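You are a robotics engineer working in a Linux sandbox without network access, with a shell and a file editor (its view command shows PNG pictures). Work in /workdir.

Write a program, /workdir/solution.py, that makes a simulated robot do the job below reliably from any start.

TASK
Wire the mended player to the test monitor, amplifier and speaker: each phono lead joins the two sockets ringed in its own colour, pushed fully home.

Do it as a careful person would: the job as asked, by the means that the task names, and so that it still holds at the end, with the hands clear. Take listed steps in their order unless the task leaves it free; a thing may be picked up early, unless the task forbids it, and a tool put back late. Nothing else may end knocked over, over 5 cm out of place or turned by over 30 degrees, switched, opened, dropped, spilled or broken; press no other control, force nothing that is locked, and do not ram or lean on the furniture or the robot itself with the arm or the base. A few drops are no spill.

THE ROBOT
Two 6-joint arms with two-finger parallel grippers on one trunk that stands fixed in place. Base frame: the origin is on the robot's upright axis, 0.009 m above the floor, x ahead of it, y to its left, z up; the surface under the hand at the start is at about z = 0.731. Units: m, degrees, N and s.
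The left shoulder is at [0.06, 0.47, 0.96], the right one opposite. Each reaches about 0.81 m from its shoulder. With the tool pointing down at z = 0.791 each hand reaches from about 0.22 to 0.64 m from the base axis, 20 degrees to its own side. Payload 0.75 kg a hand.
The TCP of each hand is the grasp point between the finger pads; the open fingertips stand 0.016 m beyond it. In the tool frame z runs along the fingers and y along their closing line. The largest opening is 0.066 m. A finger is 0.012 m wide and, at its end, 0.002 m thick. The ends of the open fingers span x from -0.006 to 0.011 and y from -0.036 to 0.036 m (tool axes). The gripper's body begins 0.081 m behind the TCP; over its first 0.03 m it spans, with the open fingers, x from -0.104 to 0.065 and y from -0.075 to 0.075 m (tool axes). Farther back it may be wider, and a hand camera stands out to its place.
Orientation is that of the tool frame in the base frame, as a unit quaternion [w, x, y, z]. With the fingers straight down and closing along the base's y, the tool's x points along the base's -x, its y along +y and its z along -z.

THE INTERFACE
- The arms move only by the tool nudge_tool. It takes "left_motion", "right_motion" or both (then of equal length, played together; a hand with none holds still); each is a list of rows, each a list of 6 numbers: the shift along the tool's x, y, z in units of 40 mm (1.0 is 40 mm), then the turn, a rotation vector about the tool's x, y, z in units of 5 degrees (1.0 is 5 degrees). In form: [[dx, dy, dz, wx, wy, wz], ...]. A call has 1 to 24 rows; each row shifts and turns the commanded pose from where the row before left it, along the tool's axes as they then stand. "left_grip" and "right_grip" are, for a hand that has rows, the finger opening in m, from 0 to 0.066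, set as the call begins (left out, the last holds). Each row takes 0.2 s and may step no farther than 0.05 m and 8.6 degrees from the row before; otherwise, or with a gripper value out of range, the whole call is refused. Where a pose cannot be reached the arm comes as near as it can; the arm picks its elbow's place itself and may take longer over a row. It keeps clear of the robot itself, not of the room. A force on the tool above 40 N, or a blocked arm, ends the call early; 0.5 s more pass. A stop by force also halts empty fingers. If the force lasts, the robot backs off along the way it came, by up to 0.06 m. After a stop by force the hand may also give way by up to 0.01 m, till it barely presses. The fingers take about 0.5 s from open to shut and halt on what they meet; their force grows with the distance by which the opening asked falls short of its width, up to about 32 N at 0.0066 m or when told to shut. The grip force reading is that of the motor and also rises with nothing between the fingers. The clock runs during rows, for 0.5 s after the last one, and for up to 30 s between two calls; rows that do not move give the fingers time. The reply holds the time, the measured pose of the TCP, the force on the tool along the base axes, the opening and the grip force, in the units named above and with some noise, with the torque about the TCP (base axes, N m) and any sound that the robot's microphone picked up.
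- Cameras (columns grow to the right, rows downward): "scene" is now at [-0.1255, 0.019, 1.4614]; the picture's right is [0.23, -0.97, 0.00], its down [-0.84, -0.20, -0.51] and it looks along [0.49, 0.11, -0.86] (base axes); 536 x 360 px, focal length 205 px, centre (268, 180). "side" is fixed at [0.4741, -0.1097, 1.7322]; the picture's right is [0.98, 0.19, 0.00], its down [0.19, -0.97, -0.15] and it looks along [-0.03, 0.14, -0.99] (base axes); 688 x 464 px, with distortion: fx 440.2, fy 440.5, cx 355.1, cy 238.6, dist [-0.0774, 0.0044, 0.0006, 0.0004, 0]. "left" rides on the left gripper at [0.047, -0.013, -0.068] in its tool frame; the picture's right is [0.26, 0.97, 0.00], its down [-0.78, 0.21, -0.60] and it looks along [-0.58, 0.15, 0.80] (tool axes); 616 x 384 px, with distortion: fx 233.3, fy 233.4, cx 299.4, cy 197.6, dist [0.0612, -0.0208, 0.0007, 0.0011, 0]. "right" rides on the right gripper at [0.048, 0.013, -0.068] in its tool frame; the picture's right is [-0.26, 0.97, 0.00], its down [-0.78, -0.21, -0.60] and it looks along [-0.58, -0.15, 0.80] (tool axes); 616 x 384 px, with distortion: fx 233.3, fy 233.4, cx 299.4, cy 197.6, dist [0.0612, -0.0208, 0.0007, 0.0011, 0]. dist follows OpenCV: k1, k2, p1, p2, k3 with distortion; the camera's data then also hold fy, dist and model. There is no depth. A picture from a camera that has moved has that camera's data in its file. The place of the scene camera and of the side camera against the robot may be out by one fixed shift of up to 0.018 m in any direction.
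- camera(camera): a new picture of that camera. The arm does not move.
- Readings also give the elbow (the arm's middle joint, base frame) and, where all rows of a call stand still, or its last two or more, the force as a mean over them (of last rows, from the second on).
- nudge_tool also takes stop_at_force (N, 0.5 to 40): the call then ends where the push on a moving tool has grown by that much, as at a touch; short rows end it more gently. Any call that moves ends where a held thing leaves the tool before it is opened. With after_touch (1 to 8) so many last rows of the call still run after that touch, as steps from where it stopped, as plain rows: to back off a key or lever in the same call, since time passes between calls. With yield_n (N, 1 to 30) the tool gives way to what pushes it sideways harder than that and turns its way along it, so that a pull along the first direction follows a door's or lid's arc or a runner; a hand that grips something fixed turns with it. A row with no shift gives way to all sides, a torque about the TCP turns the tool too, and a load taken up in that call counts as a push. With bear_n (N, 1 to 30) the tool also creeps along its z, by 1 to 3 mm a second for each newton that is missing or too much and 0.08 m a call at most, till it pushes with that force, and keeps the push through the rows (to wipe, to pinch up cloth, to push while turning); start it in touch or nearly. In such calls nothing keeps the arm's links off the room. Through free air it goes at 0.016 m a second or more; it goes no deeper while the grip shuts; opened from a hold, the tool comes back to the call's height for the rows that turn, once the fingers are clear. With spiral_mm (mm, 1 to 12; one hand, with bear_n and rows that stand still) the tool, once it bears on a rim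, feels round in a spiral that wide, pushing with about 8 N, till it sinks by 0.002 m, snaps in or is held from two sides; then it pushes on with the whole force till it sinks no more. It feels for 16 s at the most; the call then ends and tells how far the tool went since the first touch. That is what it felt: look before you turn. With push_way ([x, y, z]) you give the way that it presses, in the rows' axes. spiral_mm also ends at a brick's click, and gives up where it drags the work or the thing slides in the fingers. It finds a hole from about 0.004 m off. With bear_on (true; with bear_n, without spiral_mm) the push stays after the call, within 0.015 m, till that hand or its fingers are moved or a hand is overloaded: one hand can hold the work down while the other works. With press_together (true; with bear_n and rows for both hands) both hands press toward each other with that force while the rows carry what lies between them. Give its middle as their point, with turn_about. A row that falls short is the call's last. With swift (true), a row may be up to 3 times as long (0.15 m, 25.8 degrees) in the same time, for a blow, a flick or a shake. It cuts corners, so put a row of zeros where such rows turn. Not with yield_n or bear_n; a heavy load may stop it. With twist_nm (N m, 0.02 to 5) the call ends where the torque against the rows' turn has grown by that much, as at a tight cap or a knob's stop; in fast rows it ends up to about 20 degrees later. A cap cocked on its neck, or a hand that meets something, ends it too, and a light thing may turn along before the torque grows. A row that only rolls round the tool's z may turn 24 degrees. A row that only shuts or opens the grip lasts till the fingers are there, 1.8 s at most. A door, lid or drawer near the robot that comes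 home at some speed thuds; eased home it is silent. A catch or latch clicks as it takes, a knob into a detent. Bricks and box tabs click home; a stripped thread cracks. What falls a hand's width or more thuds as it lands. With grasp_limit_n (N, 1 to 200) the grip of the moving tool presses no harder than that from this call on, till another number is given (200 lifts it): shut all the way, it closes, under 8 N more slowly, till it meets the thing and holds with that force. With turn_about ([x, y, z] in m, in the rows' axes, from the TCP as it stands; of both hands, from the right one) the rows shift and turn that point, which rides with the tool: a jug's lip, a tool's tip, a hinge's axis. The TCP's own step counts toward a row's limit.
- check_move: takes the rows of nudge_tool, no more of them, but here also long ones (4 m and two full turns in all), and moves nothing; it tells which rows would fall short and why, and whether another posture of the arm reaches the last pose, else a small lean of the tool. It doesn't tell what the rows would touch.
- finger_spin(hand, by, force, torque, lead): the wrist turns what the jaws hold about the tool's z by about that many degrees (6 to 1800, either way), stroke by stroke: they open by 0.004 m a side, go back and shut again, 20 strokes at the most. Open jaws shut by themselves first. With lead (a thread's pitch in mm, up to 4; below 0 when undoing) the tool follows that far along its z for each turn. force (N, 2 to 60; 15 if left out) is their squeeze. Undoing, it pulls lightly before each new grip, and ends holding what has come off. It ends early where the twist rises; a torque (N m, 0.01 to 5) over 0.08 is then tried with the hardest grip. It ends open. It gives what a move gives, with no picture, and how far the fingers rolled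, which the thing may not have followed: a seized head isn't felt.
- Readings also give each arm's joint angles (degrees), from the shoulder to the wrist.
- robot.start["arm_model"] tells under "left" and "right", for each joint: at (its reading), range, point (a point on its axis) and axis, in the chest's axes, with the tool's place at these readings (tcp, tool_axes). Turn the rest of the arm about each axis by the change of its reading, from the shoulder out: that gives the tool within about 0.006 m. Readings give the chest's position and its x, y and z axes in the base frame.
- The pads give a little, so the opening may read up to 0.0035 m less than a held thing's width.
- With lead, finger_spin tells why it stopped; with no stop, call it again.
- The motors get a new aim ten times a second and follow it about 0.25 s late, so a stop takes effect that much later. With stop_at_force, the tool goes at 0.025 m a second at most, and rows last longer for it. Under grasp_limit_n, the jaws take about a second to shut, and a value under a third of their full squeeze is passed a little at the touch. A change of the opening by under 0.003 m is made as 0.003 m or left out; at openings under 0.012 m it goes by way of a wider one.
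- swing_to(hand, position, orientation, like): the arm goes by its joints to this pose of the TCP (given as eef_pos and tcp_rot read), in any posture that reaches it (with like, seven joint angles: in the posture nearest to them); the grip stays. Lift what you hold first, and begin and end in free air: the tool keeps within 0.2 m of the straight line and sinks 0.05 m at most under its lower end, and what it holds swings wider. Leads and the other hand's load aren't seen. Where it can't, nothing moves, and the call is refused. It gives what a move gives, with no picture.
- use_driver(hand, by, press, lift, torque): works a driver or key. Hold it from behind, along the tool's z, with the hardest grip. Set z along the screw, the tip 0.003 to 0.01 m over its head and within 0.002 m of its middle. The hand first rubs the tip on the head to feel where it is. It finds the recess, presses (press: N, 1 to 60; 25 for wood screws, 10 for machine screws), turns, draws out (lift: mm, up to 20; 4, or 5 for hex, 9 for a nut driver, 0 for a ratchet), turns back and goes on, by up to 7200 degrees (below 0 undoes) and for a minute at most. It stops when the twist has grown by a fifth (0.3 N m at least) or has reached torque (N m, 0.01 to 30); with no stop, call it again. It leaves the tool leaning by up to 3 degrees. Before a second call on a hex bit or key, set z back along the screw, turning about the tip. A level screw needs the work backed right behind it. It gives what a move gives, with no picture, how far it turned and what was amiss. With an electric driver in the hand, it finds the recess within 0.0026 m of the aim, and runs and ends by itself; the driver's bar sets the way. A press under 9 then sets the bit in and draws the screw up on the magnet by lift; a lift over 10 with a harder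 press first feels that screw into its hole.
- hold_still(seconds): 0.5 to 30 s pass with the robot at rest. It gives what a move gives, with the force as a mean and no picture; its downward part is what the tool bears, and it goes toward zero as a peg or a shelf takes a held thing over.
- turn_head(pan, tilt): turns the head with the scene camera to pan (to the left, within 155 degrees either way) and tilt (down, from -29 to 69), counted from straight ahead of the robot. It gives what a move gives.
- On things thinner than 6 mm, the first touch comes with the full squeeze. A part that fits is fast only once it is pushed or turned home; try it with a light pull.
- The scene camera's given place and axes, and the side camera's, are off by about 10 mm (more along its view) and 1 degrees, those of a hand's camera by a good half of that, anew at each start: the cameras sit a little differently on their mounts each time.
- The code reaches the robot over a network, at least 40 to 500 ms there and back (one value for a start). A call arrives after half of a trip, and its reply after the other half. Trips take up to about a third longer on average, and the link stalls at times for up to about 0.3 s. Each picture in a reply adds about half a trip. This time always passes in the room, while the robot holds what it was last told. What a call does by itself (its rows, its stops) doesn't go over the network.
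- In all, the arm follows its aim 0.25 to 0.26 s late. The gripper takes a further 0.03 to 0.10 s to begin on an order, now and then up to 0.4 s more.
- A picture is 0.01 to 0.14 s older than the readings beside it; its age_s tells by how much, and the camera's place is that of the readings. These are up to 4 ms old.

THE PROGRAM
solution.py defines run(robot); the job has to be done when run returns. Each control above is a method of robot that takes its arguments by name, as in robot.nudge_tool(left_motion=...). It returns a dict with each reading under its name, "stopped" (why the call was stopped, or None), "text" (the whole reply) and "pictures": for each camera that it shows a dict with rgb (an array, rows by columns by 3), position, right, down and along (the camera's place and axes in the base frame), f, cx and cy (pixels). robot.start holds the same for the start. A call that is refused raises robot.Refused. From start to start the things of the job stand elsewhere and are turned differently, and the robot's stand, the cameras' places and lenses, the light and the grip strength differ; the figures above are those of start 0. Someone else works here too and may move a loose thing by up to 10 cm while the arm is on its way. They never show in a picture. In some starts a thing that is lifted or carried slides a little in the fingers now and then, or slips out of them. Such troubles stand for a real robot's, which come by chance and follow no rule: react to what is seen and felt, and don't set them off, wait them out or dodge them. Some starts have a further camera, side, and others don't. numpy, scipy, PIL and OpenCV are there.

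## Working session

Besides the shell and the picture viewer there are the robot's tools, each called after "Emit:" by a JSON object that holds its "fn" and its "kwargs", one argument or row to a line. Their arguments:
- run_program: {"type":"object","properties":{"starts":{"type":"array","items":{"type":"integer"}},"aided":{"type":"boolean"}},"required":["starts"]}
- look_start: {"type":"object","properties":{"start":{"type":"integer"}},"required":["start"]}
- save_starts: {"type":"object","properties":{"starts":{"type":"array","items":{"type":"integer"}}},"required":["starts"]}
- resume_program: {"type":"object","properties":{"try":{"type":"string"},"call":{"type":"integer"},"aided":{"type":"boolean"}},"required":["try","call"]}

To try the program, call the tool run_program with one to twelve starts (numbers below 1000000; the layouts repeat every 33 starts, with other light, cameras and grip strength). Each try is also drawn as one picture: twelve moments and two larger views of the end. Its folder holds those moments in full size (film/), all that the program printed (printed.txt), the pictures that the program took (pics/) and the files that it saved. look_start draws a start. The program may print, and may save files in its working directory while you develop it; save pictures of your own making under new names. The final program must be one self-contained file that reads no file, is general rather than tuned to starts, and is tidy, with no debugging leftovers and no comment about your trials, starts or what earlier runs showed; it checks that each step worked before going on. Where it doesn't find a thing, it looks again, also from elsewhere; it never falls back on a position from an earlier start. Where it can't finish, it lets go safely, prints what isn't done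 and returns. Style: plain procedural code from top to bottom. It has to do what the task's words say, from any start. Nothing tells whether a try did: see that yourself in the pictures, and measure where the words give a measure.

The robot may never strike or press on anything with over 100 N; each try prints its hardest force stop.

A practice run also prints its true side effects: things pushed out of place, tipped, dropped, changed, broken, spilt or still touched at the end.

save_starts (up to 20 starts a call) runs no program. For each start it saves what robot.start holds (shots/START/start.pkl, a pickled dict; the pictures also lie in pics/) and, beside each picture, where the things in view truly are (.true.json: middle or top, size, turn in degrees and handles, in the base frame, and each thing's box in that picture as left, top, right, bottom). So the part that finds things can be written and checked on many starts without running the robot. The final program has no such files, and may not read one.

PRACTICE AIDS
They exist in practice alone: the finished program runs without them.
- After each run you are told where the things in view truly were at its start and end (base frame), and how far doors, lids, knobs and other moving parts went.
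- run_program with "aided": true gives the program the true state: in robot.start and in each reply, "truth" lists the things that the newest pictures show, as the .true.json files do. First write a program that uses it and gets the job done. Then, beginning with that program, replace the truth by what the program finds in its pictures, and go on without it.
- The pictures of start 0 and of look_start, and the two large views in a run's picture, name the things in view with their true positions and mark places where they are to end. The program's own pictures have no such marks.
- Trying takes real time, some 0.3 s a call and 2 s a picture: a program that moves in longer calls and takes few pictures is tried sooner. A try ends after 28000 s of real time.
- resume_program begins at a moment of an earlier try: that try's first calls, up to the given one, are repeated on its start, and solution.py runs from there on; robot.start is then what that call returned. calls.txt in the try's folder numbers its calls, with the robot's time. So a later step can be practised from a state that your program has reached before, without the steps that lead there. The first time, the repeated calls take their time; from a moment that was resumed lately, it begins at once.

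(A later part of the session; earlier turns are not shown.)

Emit:
{"fn": "run_program", "kwargs": {
  "starts": [26,29,7,13,17,35,37,39,41,44,54,64],
  "aided": true
}}

```text
start 26: the program ran to its end; ended at 1400 s after 822 calls; force stops 0; side effects: none; picture: runs/017_start26/film.png
truly, at the start (base frame, m): yellow phono lead middle [0.287, 0.361, 0.748]; yellow phono plug middle [0.307, 0.223, 0.751], turned 16.0 degrees; yellow phono plug middle [0.349, 0.236, 0.751], turned 13.0 degrees; white phono lead middle [0.438, 0.159, 0.748]; white phono plug middle [0.427, 0.02, 0.751], turned -174.0 degrees; white phono plug middle [0.471, 0.023, 0.751], turned 1.0 degrees; red phono lead middle [0.383, -0.16, 0.748]; red phono plug middle [0.313, -0.04, 0.751], turned 19.0 degrees; red phono plug middle [0.354, -0.024, 0.751], turned -155.0 degrees; blue phono lead middle [0.502, -0.343, 0.748]; blue phono plug middle [0.443, -0.217, 0.751], turned -163.0 degrees; blue phono plug middle [0.486, -0.204, 0.751], turned 16.0 degrees; test monitor middle [0.55, 0.355, 0.841], turned -71.0 degrees; test amplifier middle [0.617, -0.151, 0.788], turned -86.0 degrees; mended player middle [0.601, 0.103, 0.779], turned -86.0 degrees; test speaker middle [0.628, -0.341, 0.847], turned -86.0 degrees
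truly, at the end (base frame, m): yellow phono lead middle [0.347, 0.213, 0.76]; yellow phono plug middle [0.493, 0.171, 0.781], turned 83.0 degrees; yellow phono plug middle [0.466, 0.289, 0.781], turned -52.0 degrees; white phono lead middle [0.386, -0.007, 0.761]; white phono plug middle [0.499, 0.081, 0.781], turned -79.0 degrees; white phono plug middle [0.508, -0.088, 0.781], turned 88.0 degrees; red phono lead middle [0.379, -0.082, 0.771]; red phono plug middle [0.502, 0.022, 0.781], turned 94.0 degrees; red phono plug middle [0.512, -0.148, 0.781], turned 95.0 degrees; blue phono lead middle [0.497, -0.28, 0.769]; blue phono plug middle [0.517, -0.227, 0.781], turned 93.0 degrees; blue phono plug middle [0.517, -0.321, 0.781], turned -91.0 degrees; test monitor middle [0.55, 0.355, 0.841], turned -71.0 degrees; test speaker middle [0.621, -0.335, 0.846], turned -92.0 degrees; blue cloth middle [0.496, 0.717, 0.766], its own corners [[0.629, 0.677, 0.746], [0.579, 0.749, 0.746], [0.428, 0.776, 0.746], [0.371, 0.628, 0.767]], 28% lying open

start 29: the program ran to its end; ended at 1588 s after 907 calls; force stops 0; side effects: none; picture: runs/017_start29/film.png
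truly, at the start (base frame, m): yellow phono lead middle [0.345, 0.205, 0.741]; yellow phono plug middle [0.294, 0.076, 0.745], turned -13.0 degrees; yellow phono plug middle [0.337, 0.066, 0.745], turned -16.0 degrees; white phono lead middle [0.466, 0.297, 0.741]; white phono plug middle [0.452, 0.17, 0.745], turned 164.0 degrees; white phono plug middle [0.494, 0.157, 0.745], turned -19.0 degrees; red phono lead middle [0.482, -0.219, 0.741]; red phono plug middle [0.425, -0.093, 0.745], turned 15.0 degrees; red phono plug middle [0.467, -0.081, 0.745], turned 15.0 degrees; blue phono lead middle [0.313, -0.178, 0.741]; blue phono plug middle [0.256, -0.051, 0.745], turned -164.0 degrees; blue phono plug middle [0.298, -0.04, 0.745], turned -164.0 degrees; test amplifier middle [0.617, -0.177, 0.782], turned -92.0 degrees; test speaker middle [0.595, -0.374, 0.84], turned -97.0 degrees; test monitor middle [0.628, 0.308, 0.835], turned -92.0 degrees; mended player middle [0.625, 0.078, 0.773], turned -92.0 degrees
truly, at the end (base frame, m): yellow phono lead middle [0.4, 0.232, 0.751]; yellow phono plug middle [0.524, 0.158, 0.774], turned -81.0 degrees; yellow phono plug middle [0.526, 0.276, 0.774], turned 81.0 degrees; white phono lead middle [0.455, 0.011, 0.752]; white phono plug middle [0.521, 0.067, 0.775], turned 91.0 degrees; white phono plug middle [0.512, -0.086, 0.774], turned -96.0 degrees; red phono lead middle [0.458, -0.09, 0.759]; red phono plug middle [0.519, 0.008, 0.774], turned -92.0 degrees; red phono plug middle [0.504, -0.145, 0.774], turned -98.0 degrees; blue phono lead middle [0.407, -0.218, 0.752]; blue phono plug middle [0.502, -0.334, 0.774], turned -111.0 degrees; blue phono plug middle [0.494, -0.224, 0.774], turned 88.0 degrees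; test speaker middle [0.601, -0.367, 0.84], turned -102.0 degrees; test monitor middle [0.628, 0.308, 0.835], turned -92.0 degrees; test amplifier middle [0.607, -0.169, 0.782], turned -98.0 degrees

start 7: the program ran to its end; ended at 1394 s after 881 calls; force stops 0; side effects: none; picture: runs/017_start7/film.png
truly, at the start (base frame, m): yellow phono lead middle [0.437, 0.257, 0.737]; yellow phono plug middle [0.329, 0.169, 0.741], turned -42.0 degrees; yellow phono plug middle [0.362, 0.14, 0.741], turned -46.0 degrees; white phono lead middle [0.542, 0.159, 0.737]; white phono plug middle [0.437, 0.067, 0.741], turned 142.0 degrees; white phono plug middle [0.471, 0.039, 0.741], turned 147.0 degrees; red phono lead middle [0.357, -0.266, 0.738]; red phono plug middle [0.36, -0.128, 0.741], turned 171.0 degrees; red phono plug middle [0.404, -0.134, 0.74], turned 170.0 degrees; blue phono lead middle [0.331, -0.379, 0.737]; blue phono plug middle [0.326, -0.239, 0.741], turned 173.0 degrees; blue phono plug middle [0.37, -0.245, 0.741], turned 176.0 degrees; test speaker middle [0.562, -0.469, 0.836], turned -97.0 degrees; mended player middle [0.606, -0.019, 0.769], turned -94.0 degrees; test monitor middle [0.62, 0.211, 0.831], turned -94.0 degrees; test amplifier middle [0.587, -0.273, 0.778], turned -94.0 degrees
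truly, at the end (base frame, m): yellow phono lead middle [0.467, 0.186, 0.751]; yellow phono plug middle [0.509, 0.182, 0.77], turned 85.0 degrees; yellow phono plug middle [0.509, 0.064, 0.77], turned 87.0 degrees; white phono lead middle [0.382, -0.098, 0.76]; white phono plug middle [0.502, -0.025, 0.77], turned -94.0 degrees; white phono plug middle [0.489, -0.196, 0.77], turned 86.0 degrees; red phono lead middle [0.421, -0.239, 0.755]; red phono plug middle [0.485, -0.256, 0.77], turned 90.0 degrees; red phono plug middle [0.497, -0.086, 0.77], turned -98.0 degrees; blue phono lead middle [0.374, -0.355, 0.752]; blue phono plug middle [0.479, -0.336, 0.77], turned -117.0 degrees; blue phono plug middle [0.462, -0.446, 0.77], turned -100.0 degrees; test speaker middle [0.563, -0.469, 0.836], turned -97.0 degrees; test amplifier middle [0.589, -0.273, 0.778], turned -94.0 degrees; test monitor middle [0.613, 0.21, 0.831], turned -94.0 degrees; blue cloth middle [0.589, 0.604, 0.755], its own corners [[0.714, 0.545, 0.735], [0.675, 0.624, 0.735], [0.53, 0.671, 0.735], [0.452, 0.533, 0.756]], 28% lying open

start 13: the program ran to its end; ended at 2429 s after 1301 calls; force stops 0; side effects: none; picture: runs/017_start13/film.png
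truly, at the start (base frame, m): yellow phono lead middle [0.332, 0.154, 0.741]; yellow phono plug middle [0.322, 0.015, 0.745], turned 4.0 degrees; yellow phono plug middle [0.366, 0.019, 0.745], turned 1.0 degrees; white phono lead middle [0.438, 0.24, 0.741]; white phono plug middle [0.44, 0.101, 0.745], turned -169.0 degrees; white phono plug middle [0.483, 0.108, 0.745], turned 6.0 degrees; red phono lead middle [0.504, -0.282, 0.741]; red phono plug middle [0.43, -0.166, 0.744], turned 27.0 degrees; red phono plug middle [0.471, -0.146, 0.745], turned 23.0 degrees; blue phono lead middle [0.431, -0.293, 0.742]; blue phono plug middle [0.326, -0.199, 0.745], turned -141.0 degrees; blue phono plug middle [0.362, -0.174, 0.745], turned -143.0 degrees; mended player middle [0.604, 0.062, 0.773], turned -86.0 degrees; test monitor middle [0.583, 0.291, 0.835], turned -86.0 degrees; test amplifier middle [0.623, -0.192, 0.782], turned -86.0 degrees
truly, at the end (base frame, m): yellow phono lead middle [0.393, 0.133, 0.765]; yellow phono plug middle [0.487, 0.247, 0.774], turned -82.0 degrees; yellow phono plug middle [0.495, 0.132, 0.774], turned -81.0 degrees; white phono lead middle [0.411, 0.009, 0.777]; white phono plug middle [0.502, 0.043, 0.774], turned 91.0 degrees; white phono plug middle [0.513, -0.131, 0.774], turned 94.0 degrees; red phono lead middle [0.465, -0.176, 0.764]; red phono plug middle [0.518, -0.191, 0.774], turned -85.0 degrees; red phono plug middle [0.507, -0.017, 0.774], turned 95.0 degrees; blue phono lead middle [0.437, -0.345, 0.76]; blue phono plug middle [0.524, -0.271, 0.774], turned -85.0 degrees; blue phono plug middle [0.521, -0.415, 0.775], turned -70.0 degrees; test monitor middle [0.585, 0.291, 0.835], turned -85.0 degrees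; test speaker middle [0.623, -0.395, 0.84], turned -74.0 degrees; blue cloth middle [0.495, 0.675, 0.759], its own corners [[0.628, 0.636, 0.739], [0.577, 0.708, 0.739], [0.426, 0.733, 0.739], [0.37, 0.585, 0.76]], 28% lying open; test amplifier middle [0.624, -0.193, 0.782], turned -85.0 degrees

start 17: the program ran to its end; ended at 2101 s after 1123 calls; force stops 0; side effects: none; picture: runs/017_start17/film.png
truly, at the start (base frame, m): yellow phono lead middle [0.33, 0.285, 0.751]; yellow phono plug middle [0.369, 0.151, 0.754], turned 89.0 degrees; yellow phono plug middle [0.409, 0.17, 0.754], turned 11.0 degrees; white phono lead middle [0.39, 0.134, 0.75]; white phono plug middle [0.437, 0.003, 0.754], turned -149.0 degrees; white phono plug middle [0.475, 0.024, 0.754], turned 23.0 degrees; red phono lead middle [0.514, -0.342, 0.75]; red phono plug middle [0.495, -0.221, 0.754], turned 22.0 degrees; red phono plug middle [0.535, -0.203, 0.754], turned -154.0 degrees; blue phono lead middle [0.287, -0.191, 0.75]; blue phono plug middle [0.331, -0.059, 0.754], turned 153.0 degrees; blue phono plug middle [0.37, -0.079, 0.754], turned 153.0 degrees; test amplifier middle [0.66, -0.188, 0.791], turned -86.0 degrees; test speaker middle [0.67, -0.378, 0.849], turned -86.0 degrees; test monitor middle [0.625, 0.295, 0.844], turned -86.0 degrees; mended player middle [0.643, 0.066, 0.782], turned -86.0 degrees
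truly, at the end (base frame, m): yellow phono lead middle [0.397, 0.181, 0.764]; yellow phono plug middle [0.535, 0.14, 0.783], turned 86.0 degrees; yellow phono plug middle [0.526, 0.253, 0.784], turned -88.0 degrees; white phono lead middle [0.431, -0.031, 0.762]; white phono plug middle [0.541, 0.05, 0.783], turned -51.0 degrees; white phono plug middle [0.551, -0.125, 0.783], turned 87.0 degrees; red phono lead middle [0.49, -0.169, 0.77]; red phono plug middle [0.554, -0.184, 0.784], turned 92.0 degrees; red phono plug middle [0.545, -0.01, 0.783], turned -85.0 degrees; blue phono lead middle [0.432, -0.311, 0.762]; blue phono plug middle [0.559, -0.264, 0.783], turned 97.0 degrees; blue phono plug middle [0.568, -0.374, 0.783], turned 97.0 degrees; test monitor middle [0.625, 0.295, 0.844], turned -86.0 degrees; test speaker middle [0.672, -0.378, 0.849], turned -87.0 degrees; blue cloth middle [0.539, 0.68, 0.768], its own corners [[0.672, 0.64, 0.748], [0.622, 0.712, 0.748], [0.472, 0.739, 0.748], [0.414, 0.591, 0.769]], 28% lying open

start 35: the program ran to its end; ended at 1433 s after 880 calls; force stops 0; side effects: none; picture: runs/017_start35/film.png
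truly, at the start (base frame, m): yellow phono lead middle [0.286, 0.278, 0.751]; yellow phono plug middle [0.301, 0.14, 0.755], turned 14.0 degrees; yellow phono plug middle [0.344, 0.151, 0.755], turned 11.0 degrees; white phono lead middle [0.462, 0.261, 0.751]; white phono plug middle [0.407, 0.133, 0.755], turned 166.0 degrees; white phono plug middle [0.45, 0.122, 0.755], turned 166.0 degrees; red phono lead middle [0.345, -0.108, 0.751]; red phono plug middle [0.321, 0.031, 0.755], turned -22.0 degrees; red phono plug middle [0.362, 0.015, 0.755], turned 161.0 degrees; blue phono lead middle [0.321, -0.293, 0.751]; blue phono plug middle [0.253, -0.172, 0.755], turned -159.0 degrees; blue phono plug middle [0.294, -0.156, 0.755], turned -159.0 degrees; test amplifier middle [0.575, -0.188, 0.792], turned -92.0 degrees; test monitor middle [0.588, 0.297, 0.845], turned -92.0 degrees; test speaker middle [0.567, -0.377, 0.85], turned -92.0 degrees; mended player middle [0.584, 0.067, 0.783], turned -92.0 degrees
truly, at the end (base frame, m): yellow phono lead middle [0.352, 0.217, 0.763]; yellow phono plug middle [0.483, 0.145, 0.784], turned -80.0 degrees; yellow phono plug middle [0.486, 0.266, 0.784], turned -75.0 degrees; white phono lead middle [0.463, 0.01, 0.774]; white phono plug middle [0.48, 0.056, 0.785], turned 89.0 degrees; white phono plug middle [0.473, -0.114, 0.784], turned -88.0 degrees; red phono lead middle [0.39, -0.12, 0.766]; red phono plug middle [0.471, -0.173, 0.784], turned 91.0 degrees; red phono plug middle [0.478, -0.004, 0.784], turned -93.0 degrees; blue phono lead middle [0.368, -0.338, 0.763]; blue phono plug middle [0.468, -0.254, 0.784], turned -97.0 degrees; blue phono plug middle [0.465, -0.364, 0.784], turned -155.0 degrees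; test speaker middle [0.569, -0.378, 0.85], turned -92.0 degrees; test monitor middle [0.588, 0.297, 0.845], turned -92.0 degrees; test amplifier middle [0.575, -0.188, 0.792], turned -92.0 degrees; blue cloth middle [0.542, 0.688, 0.769], its own corners [[0.67, 0.635, 0.749], [0.627, 0.712, 0.749], [0.48, 0.754, 0.749], [0.408, 0.613, 0.771]], 28% lying open

start 37: the program ran to its end; ended at 1766 s after 1003 calls; force stops 0; side effects: none; picture: runs/017_start37/film.png
truly, at the start (base frame, m): yellow phono lead middle [0.341, 0.305, 0.751]; yellow phono plug middle [0.316, 0.168, 0.754], turned -2.0 degrees; yellow phono plug middle [0.36, 0.167, 0.754], turned -5.0 degrees; white phono lead middle [0.525, 0.222, 0.751]; white phono plug middle [0.429, 0.121, 0.754], turned 146.0 degrees; white phono plug middle [0.465, 0.096, 0.754], turned -35.0 degrees; red phono lead middle [0.466, -0.148, 0.751]; red phono plug middle [0.418, -0.018, 0.754], turned 11.0 degrees; red phono plug middle [0.461, -0.009, 0.754], turned 10.0 degrees; blue phono lead middle [0.346, -0.285, 0.751]; blue phono plug middle [0.277, -0.164, 0.754], turned -158.0 degrees; blue phono plug middle [0.318, -0.148, 0.754], turned -158.0 degrees; mended player middle [0.6, 0.063, 0.783], turned -92.0 degrees; test amplifier middle [0.591, -0.192, 0.792], turned -92.0 degrees; test monitor middle [0.604, 0.293, 0.845], turned -92.0 degrees; test speaker middle [0.568, -0.386, 0.85], turned -90.0 degrees
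truly, at the end (base frame, m): yellow phono lead middle [0.411, 0.248, 0.765]; yellow phono plug middle [0.491, 0.243, 0.785], turned 112.0 degrees; yellow phono plug middle [0.495, 0.138, 0.784], turned -88.0 degrees; white phono lead middle [0.416, -0.009, 0.775]; white phono plug middle [0.49, -0.118, 0.785], turned 101.0 degrees; white phono plug middle [0.494, 0.048, 0.784], turned 88.0 degrees; red phono lead middle [0.399, -0.133, 0.77]; red phono plug middle [0.493, -0.012, 0.784], turned -89.0 degrees; red phono plug middle [0.488, -0.178, 0.784], turned 83.0 degrees; blue phono lead middle [0.37, -0.349, 0.765]; blue phono plug middle [0.465, -0.375, 0.784], turned -13.0 degrees; blue phono plug middle [0.485, -0.258, 0.784], turned 94.0 degrees; test speaker middle [0.569, -0.386, 0.85], turned -90.0 degrees; test monitor middle [0.591, 0.28, 0.845], turned -89.0 degrees; test amplifier middle [0.593, -0.192, 0.792], turned -92.0 degrees

start 39: the program ran to its end; ended at 2603 s after 1295 calls; force stops 0; side effects: none; picture: runs/017_start39/film.png
truly, at the start (base frame, m): yellow phono lead middle [0.346, 0.155, 0.752]; yellow phono plug middle [0.334, 0.016, 0.755], turned 3.0 degrees; yellow phono plug middle [0.378, 0.019, 0.755], turned 0.0 degrees; white phono lead middle [0.51, -0.059, 0.752]; white phono plug middle [0.417, -0.164, 0.755], turned 150.0 degrees; white phono plug middle [0.454, -0.187, 0.755], turned 148.0 degrees; red phono lead middle [0.403, -0.426, 0.752]; red phono plug middle [0.404, -0.287, 0.755], turned -12.0 degrees; red phono plug middle [0.448, -0.295, 0.755], turned 174.0 degrees; blue phono lead middle [0.26, -0.276, 0.752]; blue phono plug middle [0.256, -0.137, 0.755], turned 173.0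 degrees; blue phono plug middle [0.3, -0.142, 0.755], turned 173.0 degrees; test speaker middle [0.602, -0.532, 0.851], turned -95.0 degrees; test monitor middle [0.637, 0.156, 0.846], turned -91.0 degrees; mended player middle [0.64, -0.088, 0.784], turned -95.0 degrees; test amplifier middle [0.619, -0.342, 0.793], turned -95.0 degrees
truly, at the end (base frame, m): yellow phono lead middle [0.444, 0.102, 0.765]; yellow phono plug middle [0.535, 0.122, 0.785], turned 87.0 degrees; yellow phono plug middle [0.541, -0.008, 0.785], turned -60.0 degrees; white phono lead middle [0.399, -0.169, 0.765]; white phono plug middle [0.522, -0.264, 0.785], turned -96.0 degrees; white phono plug middle [0.535, -0.098, 0.785], turned 82.0 degrees; red phono lead middle [0.397, -0.251, 0.776]; red phono plug middle [0.53, -0.158, 0.786], turned 77.0 degrees; red phono plug middle [0.517, -0.324, 0.785], turned 94.0 degrees; blue phono lead middle [0.383, -0.458, 0.772]; blue phono plug middle [0.51, -0.404, 0.785], turned -98.0 degrees; blue phono plug middle [0.5, -0.513, 0.785], turned -95.0 degrees; test speaker middle [0.602, -0.532, 0.851], turned -95.0 degrees; test amplifier middle [0.621, -0.342, 0.793], turned -95.0 degrees; blue cloth middle [0.626, 0.534, 0.77], its own corners [[0.751, 0.475, 0.75], [0.712, 0.554, 0.75], [0.567, 0.602, 0.75], [0.489, 0.464, 0.771]], 28% lying open; test monitor middle [0.637, 0.156, 0.846], turned -91.0 degrees

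start 41: the program ran to its end; ended at 2160 s after 1157 calls; force stops 1, the hardest at 42 N; side effects: none; picture: runs/017_start41/film.png
truly, at the start (base frame, m): yellow phono lead middle [0.438, 0.152, 0.737]; yellow phono plug middle [0.34, 0.053, 0.741], turned -37.0 degrees; yellow phono plug middle [0.376, 0.028, 0.741], turned -44.0 degrees; white phono lead middle [0.512, 0.156, 0.739]; white phono plug middle [0.447, 0.048, 0.741], turned 161.0 degrees; white phono plug middle [0.488, 0.033, 0.741], turned -20.0 degrees; red phono lead middle [0.386, -0.149, 0.738]; red phono plug middle [0.432, -0.018, 0.741], turned 152.0 degrees; red phono plug middle [0.471, -0.039, 0.741], turned -29.0 degrees; blue phono lead middle [0.373, -0.281, 0.738]; blue phono plug middle [0.338, -0.144, 0.741], turned -133.0 degrees; blue phono plug middle [0.393, -0.143, 0.741], turned 11.0 degrees; test amplifier middle [0.655, -0.175, 0.778], turned -91.0 degrees; test monitor middle [0.635, 0.317, 0.831], turned -87.0 degrees; test speaker middle [0.649, -0.37, 0.836], turned -93.0 degrees; mended player middle [0.659, 0.08, 0.769], turned -91.0 degrees
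truly, at the end (base frame, m): yellow phono lead middle [0.48, 0.202, 0.75]; yellow phono plug middle [0.536, 0.276, 0.771], turned 70.0 degrees; yellow phono plug middle [0.557, 0.157, 0.771], turned 92.0 degrees; white phono lead middle [0.51, 0.062, 0.761]; white phono plug middle [0.556, 0.067, 0.771], turned 87.0 degrees; white phono plug middle [0.551, -0.104, 0.771], turned 85.0 degrees; red phono lead middle [0.448, -0.136, 0.75]; red phono plug middle [0.554, 0.007, 0.77], turned -93.0 degrees; red phono plug middle [0.55, -0.165, 0.77], turned 101.0 degrees; blue phono lead middle [0.424, -0.311, 0.752]; blue phono plug middle [0.548, -0.36, 0.772], turned -83.0 degrees; blue phono plug middle [0.55, -0.245, 0.771], turned -100.0 degrees; test speaker middle [0.651, -0.373, 0.836], turned -91.0 degrees; test monitor middle [0.635, 0.317, 0.831], turned -87.0 degrees

start 44: the program ran to its end; ended at 2207 s after 1165 calls; force stops 0; side effects: none; picture: runs/017_start44/film.png
truly, at the start (base frame, m): yellow phono lead middle [0.495, 0.077, 0.742]; yellow phono plug middle [0.431, -0.046, 0.745], turned -20.0 degrees; yellow phono plug middle [0.473, -0.06, 0.745], turned -20.0 degrees; white phono lead middle [0.412, 0.253, 0.742]; white phono plug middle [0.4, 0.114, 0.745], turned -175.0 degrees; white phono plug middle [0.443, 0.117, 0.745], turned 0.0 degrees; red phono lead middle [0.396, -0.292, 0.742]; red phono plug middle [0.42, -0.156, 0.745], turned -22.0 degrees; red phono plug middle [0.462, -0.17, 0.745], turned 167.0 degrees; blue phono lead middle [0.436, -0.214, 0.746]; blue phono plug middle [0.337, -0.119, 0.745], turned -143.0 degrees; blue phono plug middle [0.373, -0.094, 0.745], turned -145.0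 degrees; mended player middle [0.595, 0.052, 0.774], turned -85.0 degrees; test monitor middle [0.572, 0.281, 0.836], turned -85.0 degrees; test amplifier middle [0.615, -0.202, 0.783], turned -85.0 degrees
truly, at the end (base frame, m): yellow phono lead middle [0.436, 0.131, 0.761]; yellow phono plug middle [0.474, 0.239, 0.775], turned 92.0 degrees; yellow phono plug middle [0.486, 0.112, 0.775], turned -89.0 degrees; white phono lead middle [0.378, -0.06, 0.763]; white phono plug middle [0.494, 0.023, 0.775], turned 94.0 degrees; white phono plug middle [0.505, -0.142, 0.775], turned 89.0 degrees; red phono lead middle [0.375, -0.136, 0.754]; red phono plug middle [0.498, -0.038, 0.775], turned 103.0 degrees; red phono plug middle [0.51, -0.201, 0.775], turned 101.0 degrees; blue phono lead middle [0.453, -0.356, 0.768]; blue phono plug middle [0.526, -0.39, 0.775], turned 102.0 degrees; blue phono plug middle [0.517, -0.281, 0.775], turned 95.0 degrees; test monitor middle [0.572, 0.281, 0.836], turned -85.0 degrees; test speaker middle [0.63, -0.392, 0.841], turned -85.0 degrees; blue cloth middle [0.481, 0.664, 0.76], its own corners [[0.614, 0.626, 0.74], [0.563, 0.697, 0.74], [0.412, 0.721, 0.74], [0.357, 0.573, 0.761]], 28% lying open; test amplifier middle [0.616, -0.202, 0.783], turned -85.0 degrees

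start 54: the program ran to its end; ended at 2300 s after 1222 calls; force stops 0; side effects: none; picture: runs/017_start54/film.png
truly, at the start (base frame, m): yellow phono lead middle [0.259, 0.033, 0.752]; yellow phono plug middle [0.301, -0.1, 0.756], turned 25.0 degrees; yellow phono plug middle [0.34, -0.081, 0.756], turned 22.0 degrees; white phono lead middle [0.433, 0.114, 0.752]; white phono plug middle [0.411, -0.014, 0.756], turned 164.0 degrees; white phono plug middle [0.453, -0.027, 0.756], turned -19.0 degrees; red phono lead middle [0.461, -0.287, 0.752]; red phono plug middle [0.383, -0.171, 0.756], turned 24.0 degrees; red phono plug middle [0.423, -0.153, 0.756], turned -152.0 degrees; blue phono lead middle [0.27, -0.363, 0.752]; blue phono plug middle [0.3, -0.227, 0.756], turned 159.0 degrees; blue phono plug middle [0.341, -0.243, 0.756], turned 159.0 degrees; test amplifier middle [0.571, -0.274, 0.794], turned -94.0 degrees; test speaker middle [0.534, -0.483, 0.851], turned -107.0 degrees; test monitor middle [0.578, 0.214, 0.846], turned -92.0 degrees; mended player middle [0.587, -0.019, 0.784], turned -94.0 degrees
truly, at the end (base frame, m): yellow phono lead middle [0.349, 0.127, 0.765]; yellow phono plug middle [0.488, 0.07, 0.786], turned 74.0 degrees; yellow phono plug middle [0.476, 0.183, 0.786], turned 83.0 degrees; white phono lead middle [0.352, -0.067, 0.765]; white phono plug middle [0.48, -0.02, 0.786], turned -92.0 degrees; white phono plug middle [0.46, -0.171, 0.786], turned 67.0 degrees; red phono lead middle [0.431, -0.147, 0.801]; red phono plug middle [0.475, -0.08, 0.785], turned 84.0 degrees; red phono plug middle [0.448, -0.23, 0.786], turned 79.0 degrees; blue phono lead middle [0.311, -0.368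, 0.765]; blue phono plug middle [0.439, -0.442, 0.785], turned 80.0 degrees; blue phono plug middle [0.431, -0.309, 0.785], turned 84.0 degrees; test speaker middle [0.534, -0.483, 0.851], turned -107.0 degrees; test amplifier middle [0.549, -0.262, 0.793], turned -102.0 degrees; test monitor middle [0.578, 0.214, 0.846], turned -92.0 degrees; blue cloth middle [0.563, 0.603, 0.771], its own corners [[0.689, 0.546, 0.75], [0.649, 0.624, 0.75], [0.503, 0.67, 0.75], [0.427, 0.531, 0.772]], 28% lying open

start 64: the program ran to its end; ended at 1266 s after 777 calls; force stops 0; side effects: none; picture: runs/017_start64/film.png
truly, at the start (base frame, m): yellow phono lead middle [0.322, 0.163, 0.751]; yellow phono plug middle [0.259, 0.038, 0.755], turned -19.0 degrees; yellow phono plug middle [0.301, 0.025, 0.755], turned -22.0 degrees; white phono lead middle [0.414, 0.168, 0.751]; white phono plug middle [0.395, 0.03, 0.755], turned -178.0 degrees; white phono plug middle [0.439, 0.031, 0.755], turned -3.0 degrees; red phono lead middle [0.506, -0.184, 0.751]; red phono plug middle [0.423, -0.072, 0.755], turned 27.0 degrees; red phono plug middle [0.462, -0.052, 0.755], turned 27.0 degrees; blue phono lead middle [0.434, -0.304, 0.751]; blue phono plug middle [0.331, -0.21, 0.755], turned -141.0 degrees; blue phono plug middle [0.366, -0.182, 0.755], turned -141.0 degrees; test monitor middle [0.561, 0.298, 0.845], turned -82.0 degrees; mended player middle [0.592, 0.058, 0.783], turned -86.0 degrees
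truly, at the end (base frame, m): yellow phono lead middle [0.372, 0.217, 0.765]; yellow phono plug middle [0.466, 0.249, 0.785], turned -99.0 degrees; yellow phono plug middle [0.484, 0.126, 0.784], turned 68.0 degrees; white phono lead middle [0.377, -0.057, 0.766]; white phono plug middle [0.491, 0.035, 0.784], turned -80.0 degrees; white phono plug middle [0.504, -0.134, 0.785], turned 93.0 degrees; red phono lead middle [0.438, -0.185, 0.776]; red phono plug middle [0.495, -0.025, 0.784], turned 98.0 degrees; red phono plug middle [0.508, -0.194, 0.785], turned 94.0 degrees; blue phono lead middle [0.44, -0.354, 0.768]; blue phono plug middle [0.51, -0.387, 0.785], turned 91.0 degrees; blue phono plug middle [0.514, -0.274, 0.785], turned 88.0 degrees; test monitor middle [0.561, 0.298, 0.845], turned -82.0 degrees; test speaker middle [0.614, -0.391, 0.85], turned -87.0 degrees; blue cloth middle [0.482, 0.67, 0.77], its own corners [[0.615, 0.632, 0.749], [0.564, 0.704, 0.749], [0.414, 0.728, 0.749], [0.357, 0.58, 0.771]], 28% lying open; test amplifier middle [0.614, -0.196, 0.792], turned -86.0 degrees
```

```bash
cd /workdir && ls runs | tail -15 && for d in runs/017_start*; do echo "== $d"; grep -E "RESULT|FAILED|Traceback|not done|Not done" $d/printed.txt | cut -c1-200; done
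```

```text
016_start30
016_start32
016_start7
017_start13
017_start17
017_start26
017_start29
017_start35
017_start37
017_start39
017_start41
017_start44
017_start54
017_start64
017_start7
== runs/017_start13
[520] FAILED pick
[676] FAILED pick
[761] FAILED pick
[1301] RESULT {3: 'home', 5: 'home', 6: 'home', 7: 'home', 0: 'home', 1: 'home', 2: 'home', 4: 'home'}
== runs/017_start17
[51] FAILED pick
[90] FAILED pick
[570] FAILED pick
[1123] RESULT {2: 'home', 4: 'home', 1: 'home', 0: 'home', 7: 'home', 6: 'home', 3: 'home', 5: 'home'}
== runs/017_start26
[822] RESULT {7: 'home', 6: 'home', 0: 'home', 1: 'home', 2: 'home', 5: 'home', 4: 'home', 3: 'home'}
== runs/017_start29
[641] FAILED push
[907] RESULT {6: 'home', 5: 'home', 7: 'home', 3: 'home', 0: 'home', 1: 'home', 4: 'home', 2: 'home'}
== runs/017_start35
[629] FAILED push
[880] RESULT {6: 'home', 7: 'home', 3: 'home', 5: 'home', 4: 'home', 2: 'home', 0: 'home', 1: 'home'}
== runs/017_start37
[826] FAILED pick
[1003] RESULT {6: 'home', 7: 'home', 5: 'home', 3: 'home', 2: 'home', 4: 'home', 1: 'home', 0: 'home'}
== runs/017_start39
[96] FAILED pick
[411] FAILED pick
[622] FAILED pick
[659] FAILED pick
[1295] RESULT {1: 'home', 0: 'home', 6: 'home', 7: 'home', 5: 'home', 2: 'home', 3: 'home', 4: 'home'}
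== runs/017_start41
[350] FAILED pick
[570] FAILED pick
[780] FAILED pick
[815] FAILED pick
[850] FAILED pick
[1157] RESULT {1: 'home', 0: 'home', 6: 'home', 5: 'home', 3: 'home', 7: 'home', 4: 'home', 2: 'home'}
== runs/017_start44
[190] FAILED pick
[350] FAILED pick
[715] FAILED pick
[1165] RESULT {6: 'home', 7: 'home', 5: 'home', 3: 'home', 4: 'home', 2: 'home', 1: 'home', 0: 'home'}
== runs/017_start54
[156] FAILED push
[346] FAILED pick
[386] FAILED pick
[1073] FAILED pick
[1222] RESULT {0: 'home', 1: 'home', 2: 'home', 4: 'home', 5: 'home', 3: 'home', 6: 'home', 7: 'home'}
== runs/017_start64
[777] RESULT {6: 'home', 7: 'home', 5: 'home', 3: 'home', 1: 'home', 0: 'home', 2: 'home', 4: 'home'}
== runs/017_start7
[881] RESULT {7: 'home', 6: 'home', 3: 'home', 5: 'home', 2: 'home', 4: 'home', 0: 'home', 1: 'home'}
```

```bash
cd /workdir && cat dev/brief.sh; cat dev/part.sh; wc -l dev/p*.py
```

```text
#!/bin/sh
# brief.sh RUN:START
grep -E "=====|FAILED|pushed|RESULT|Trace|Error|route|off posture|neck|badly|!! [^N]|out of reach|cpu|thud|snag|device" /workdir/runs/$(echo $1 | sed 's/:/_start/')/printed.txt | sed -E 's/ q\[[^]]*\]//g; s/ +/ /g; s/\.0([],])/\1/g' | tr -d "'" | cut -c1-${2:-130}
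#!/bin/sh
# part.sh RUN:START from to [from to ...]
f=/workdir/runs/$(echo $1 | sed 's/:/_start/')/printed.txt; shift
while [ $# -gt 1 ]; do awk -F'[][]' -v a=$1 -v b=$2 '$2>=a && $2<=b' $f | sed -E 's/ +/ /g; s/\.0([],])/\1/g' | tr -d "'" | sed -E "s#; the commanded pose.*##; s#\(the readings.*##; s#out of reach, appr.*#out of reach#" | cut -c1-220; shift 2; done
  194 dev/p1_base.py
  283 dev/p2_vision.py
  316 dev/p3_plugs.py
  183 dev/p4_moves.py
  191 dev/p5_plan.py
  368 dev/p6_handling.py
  234 dev/p7_task.py
   16 dev/pushes.py
 1785 total
```

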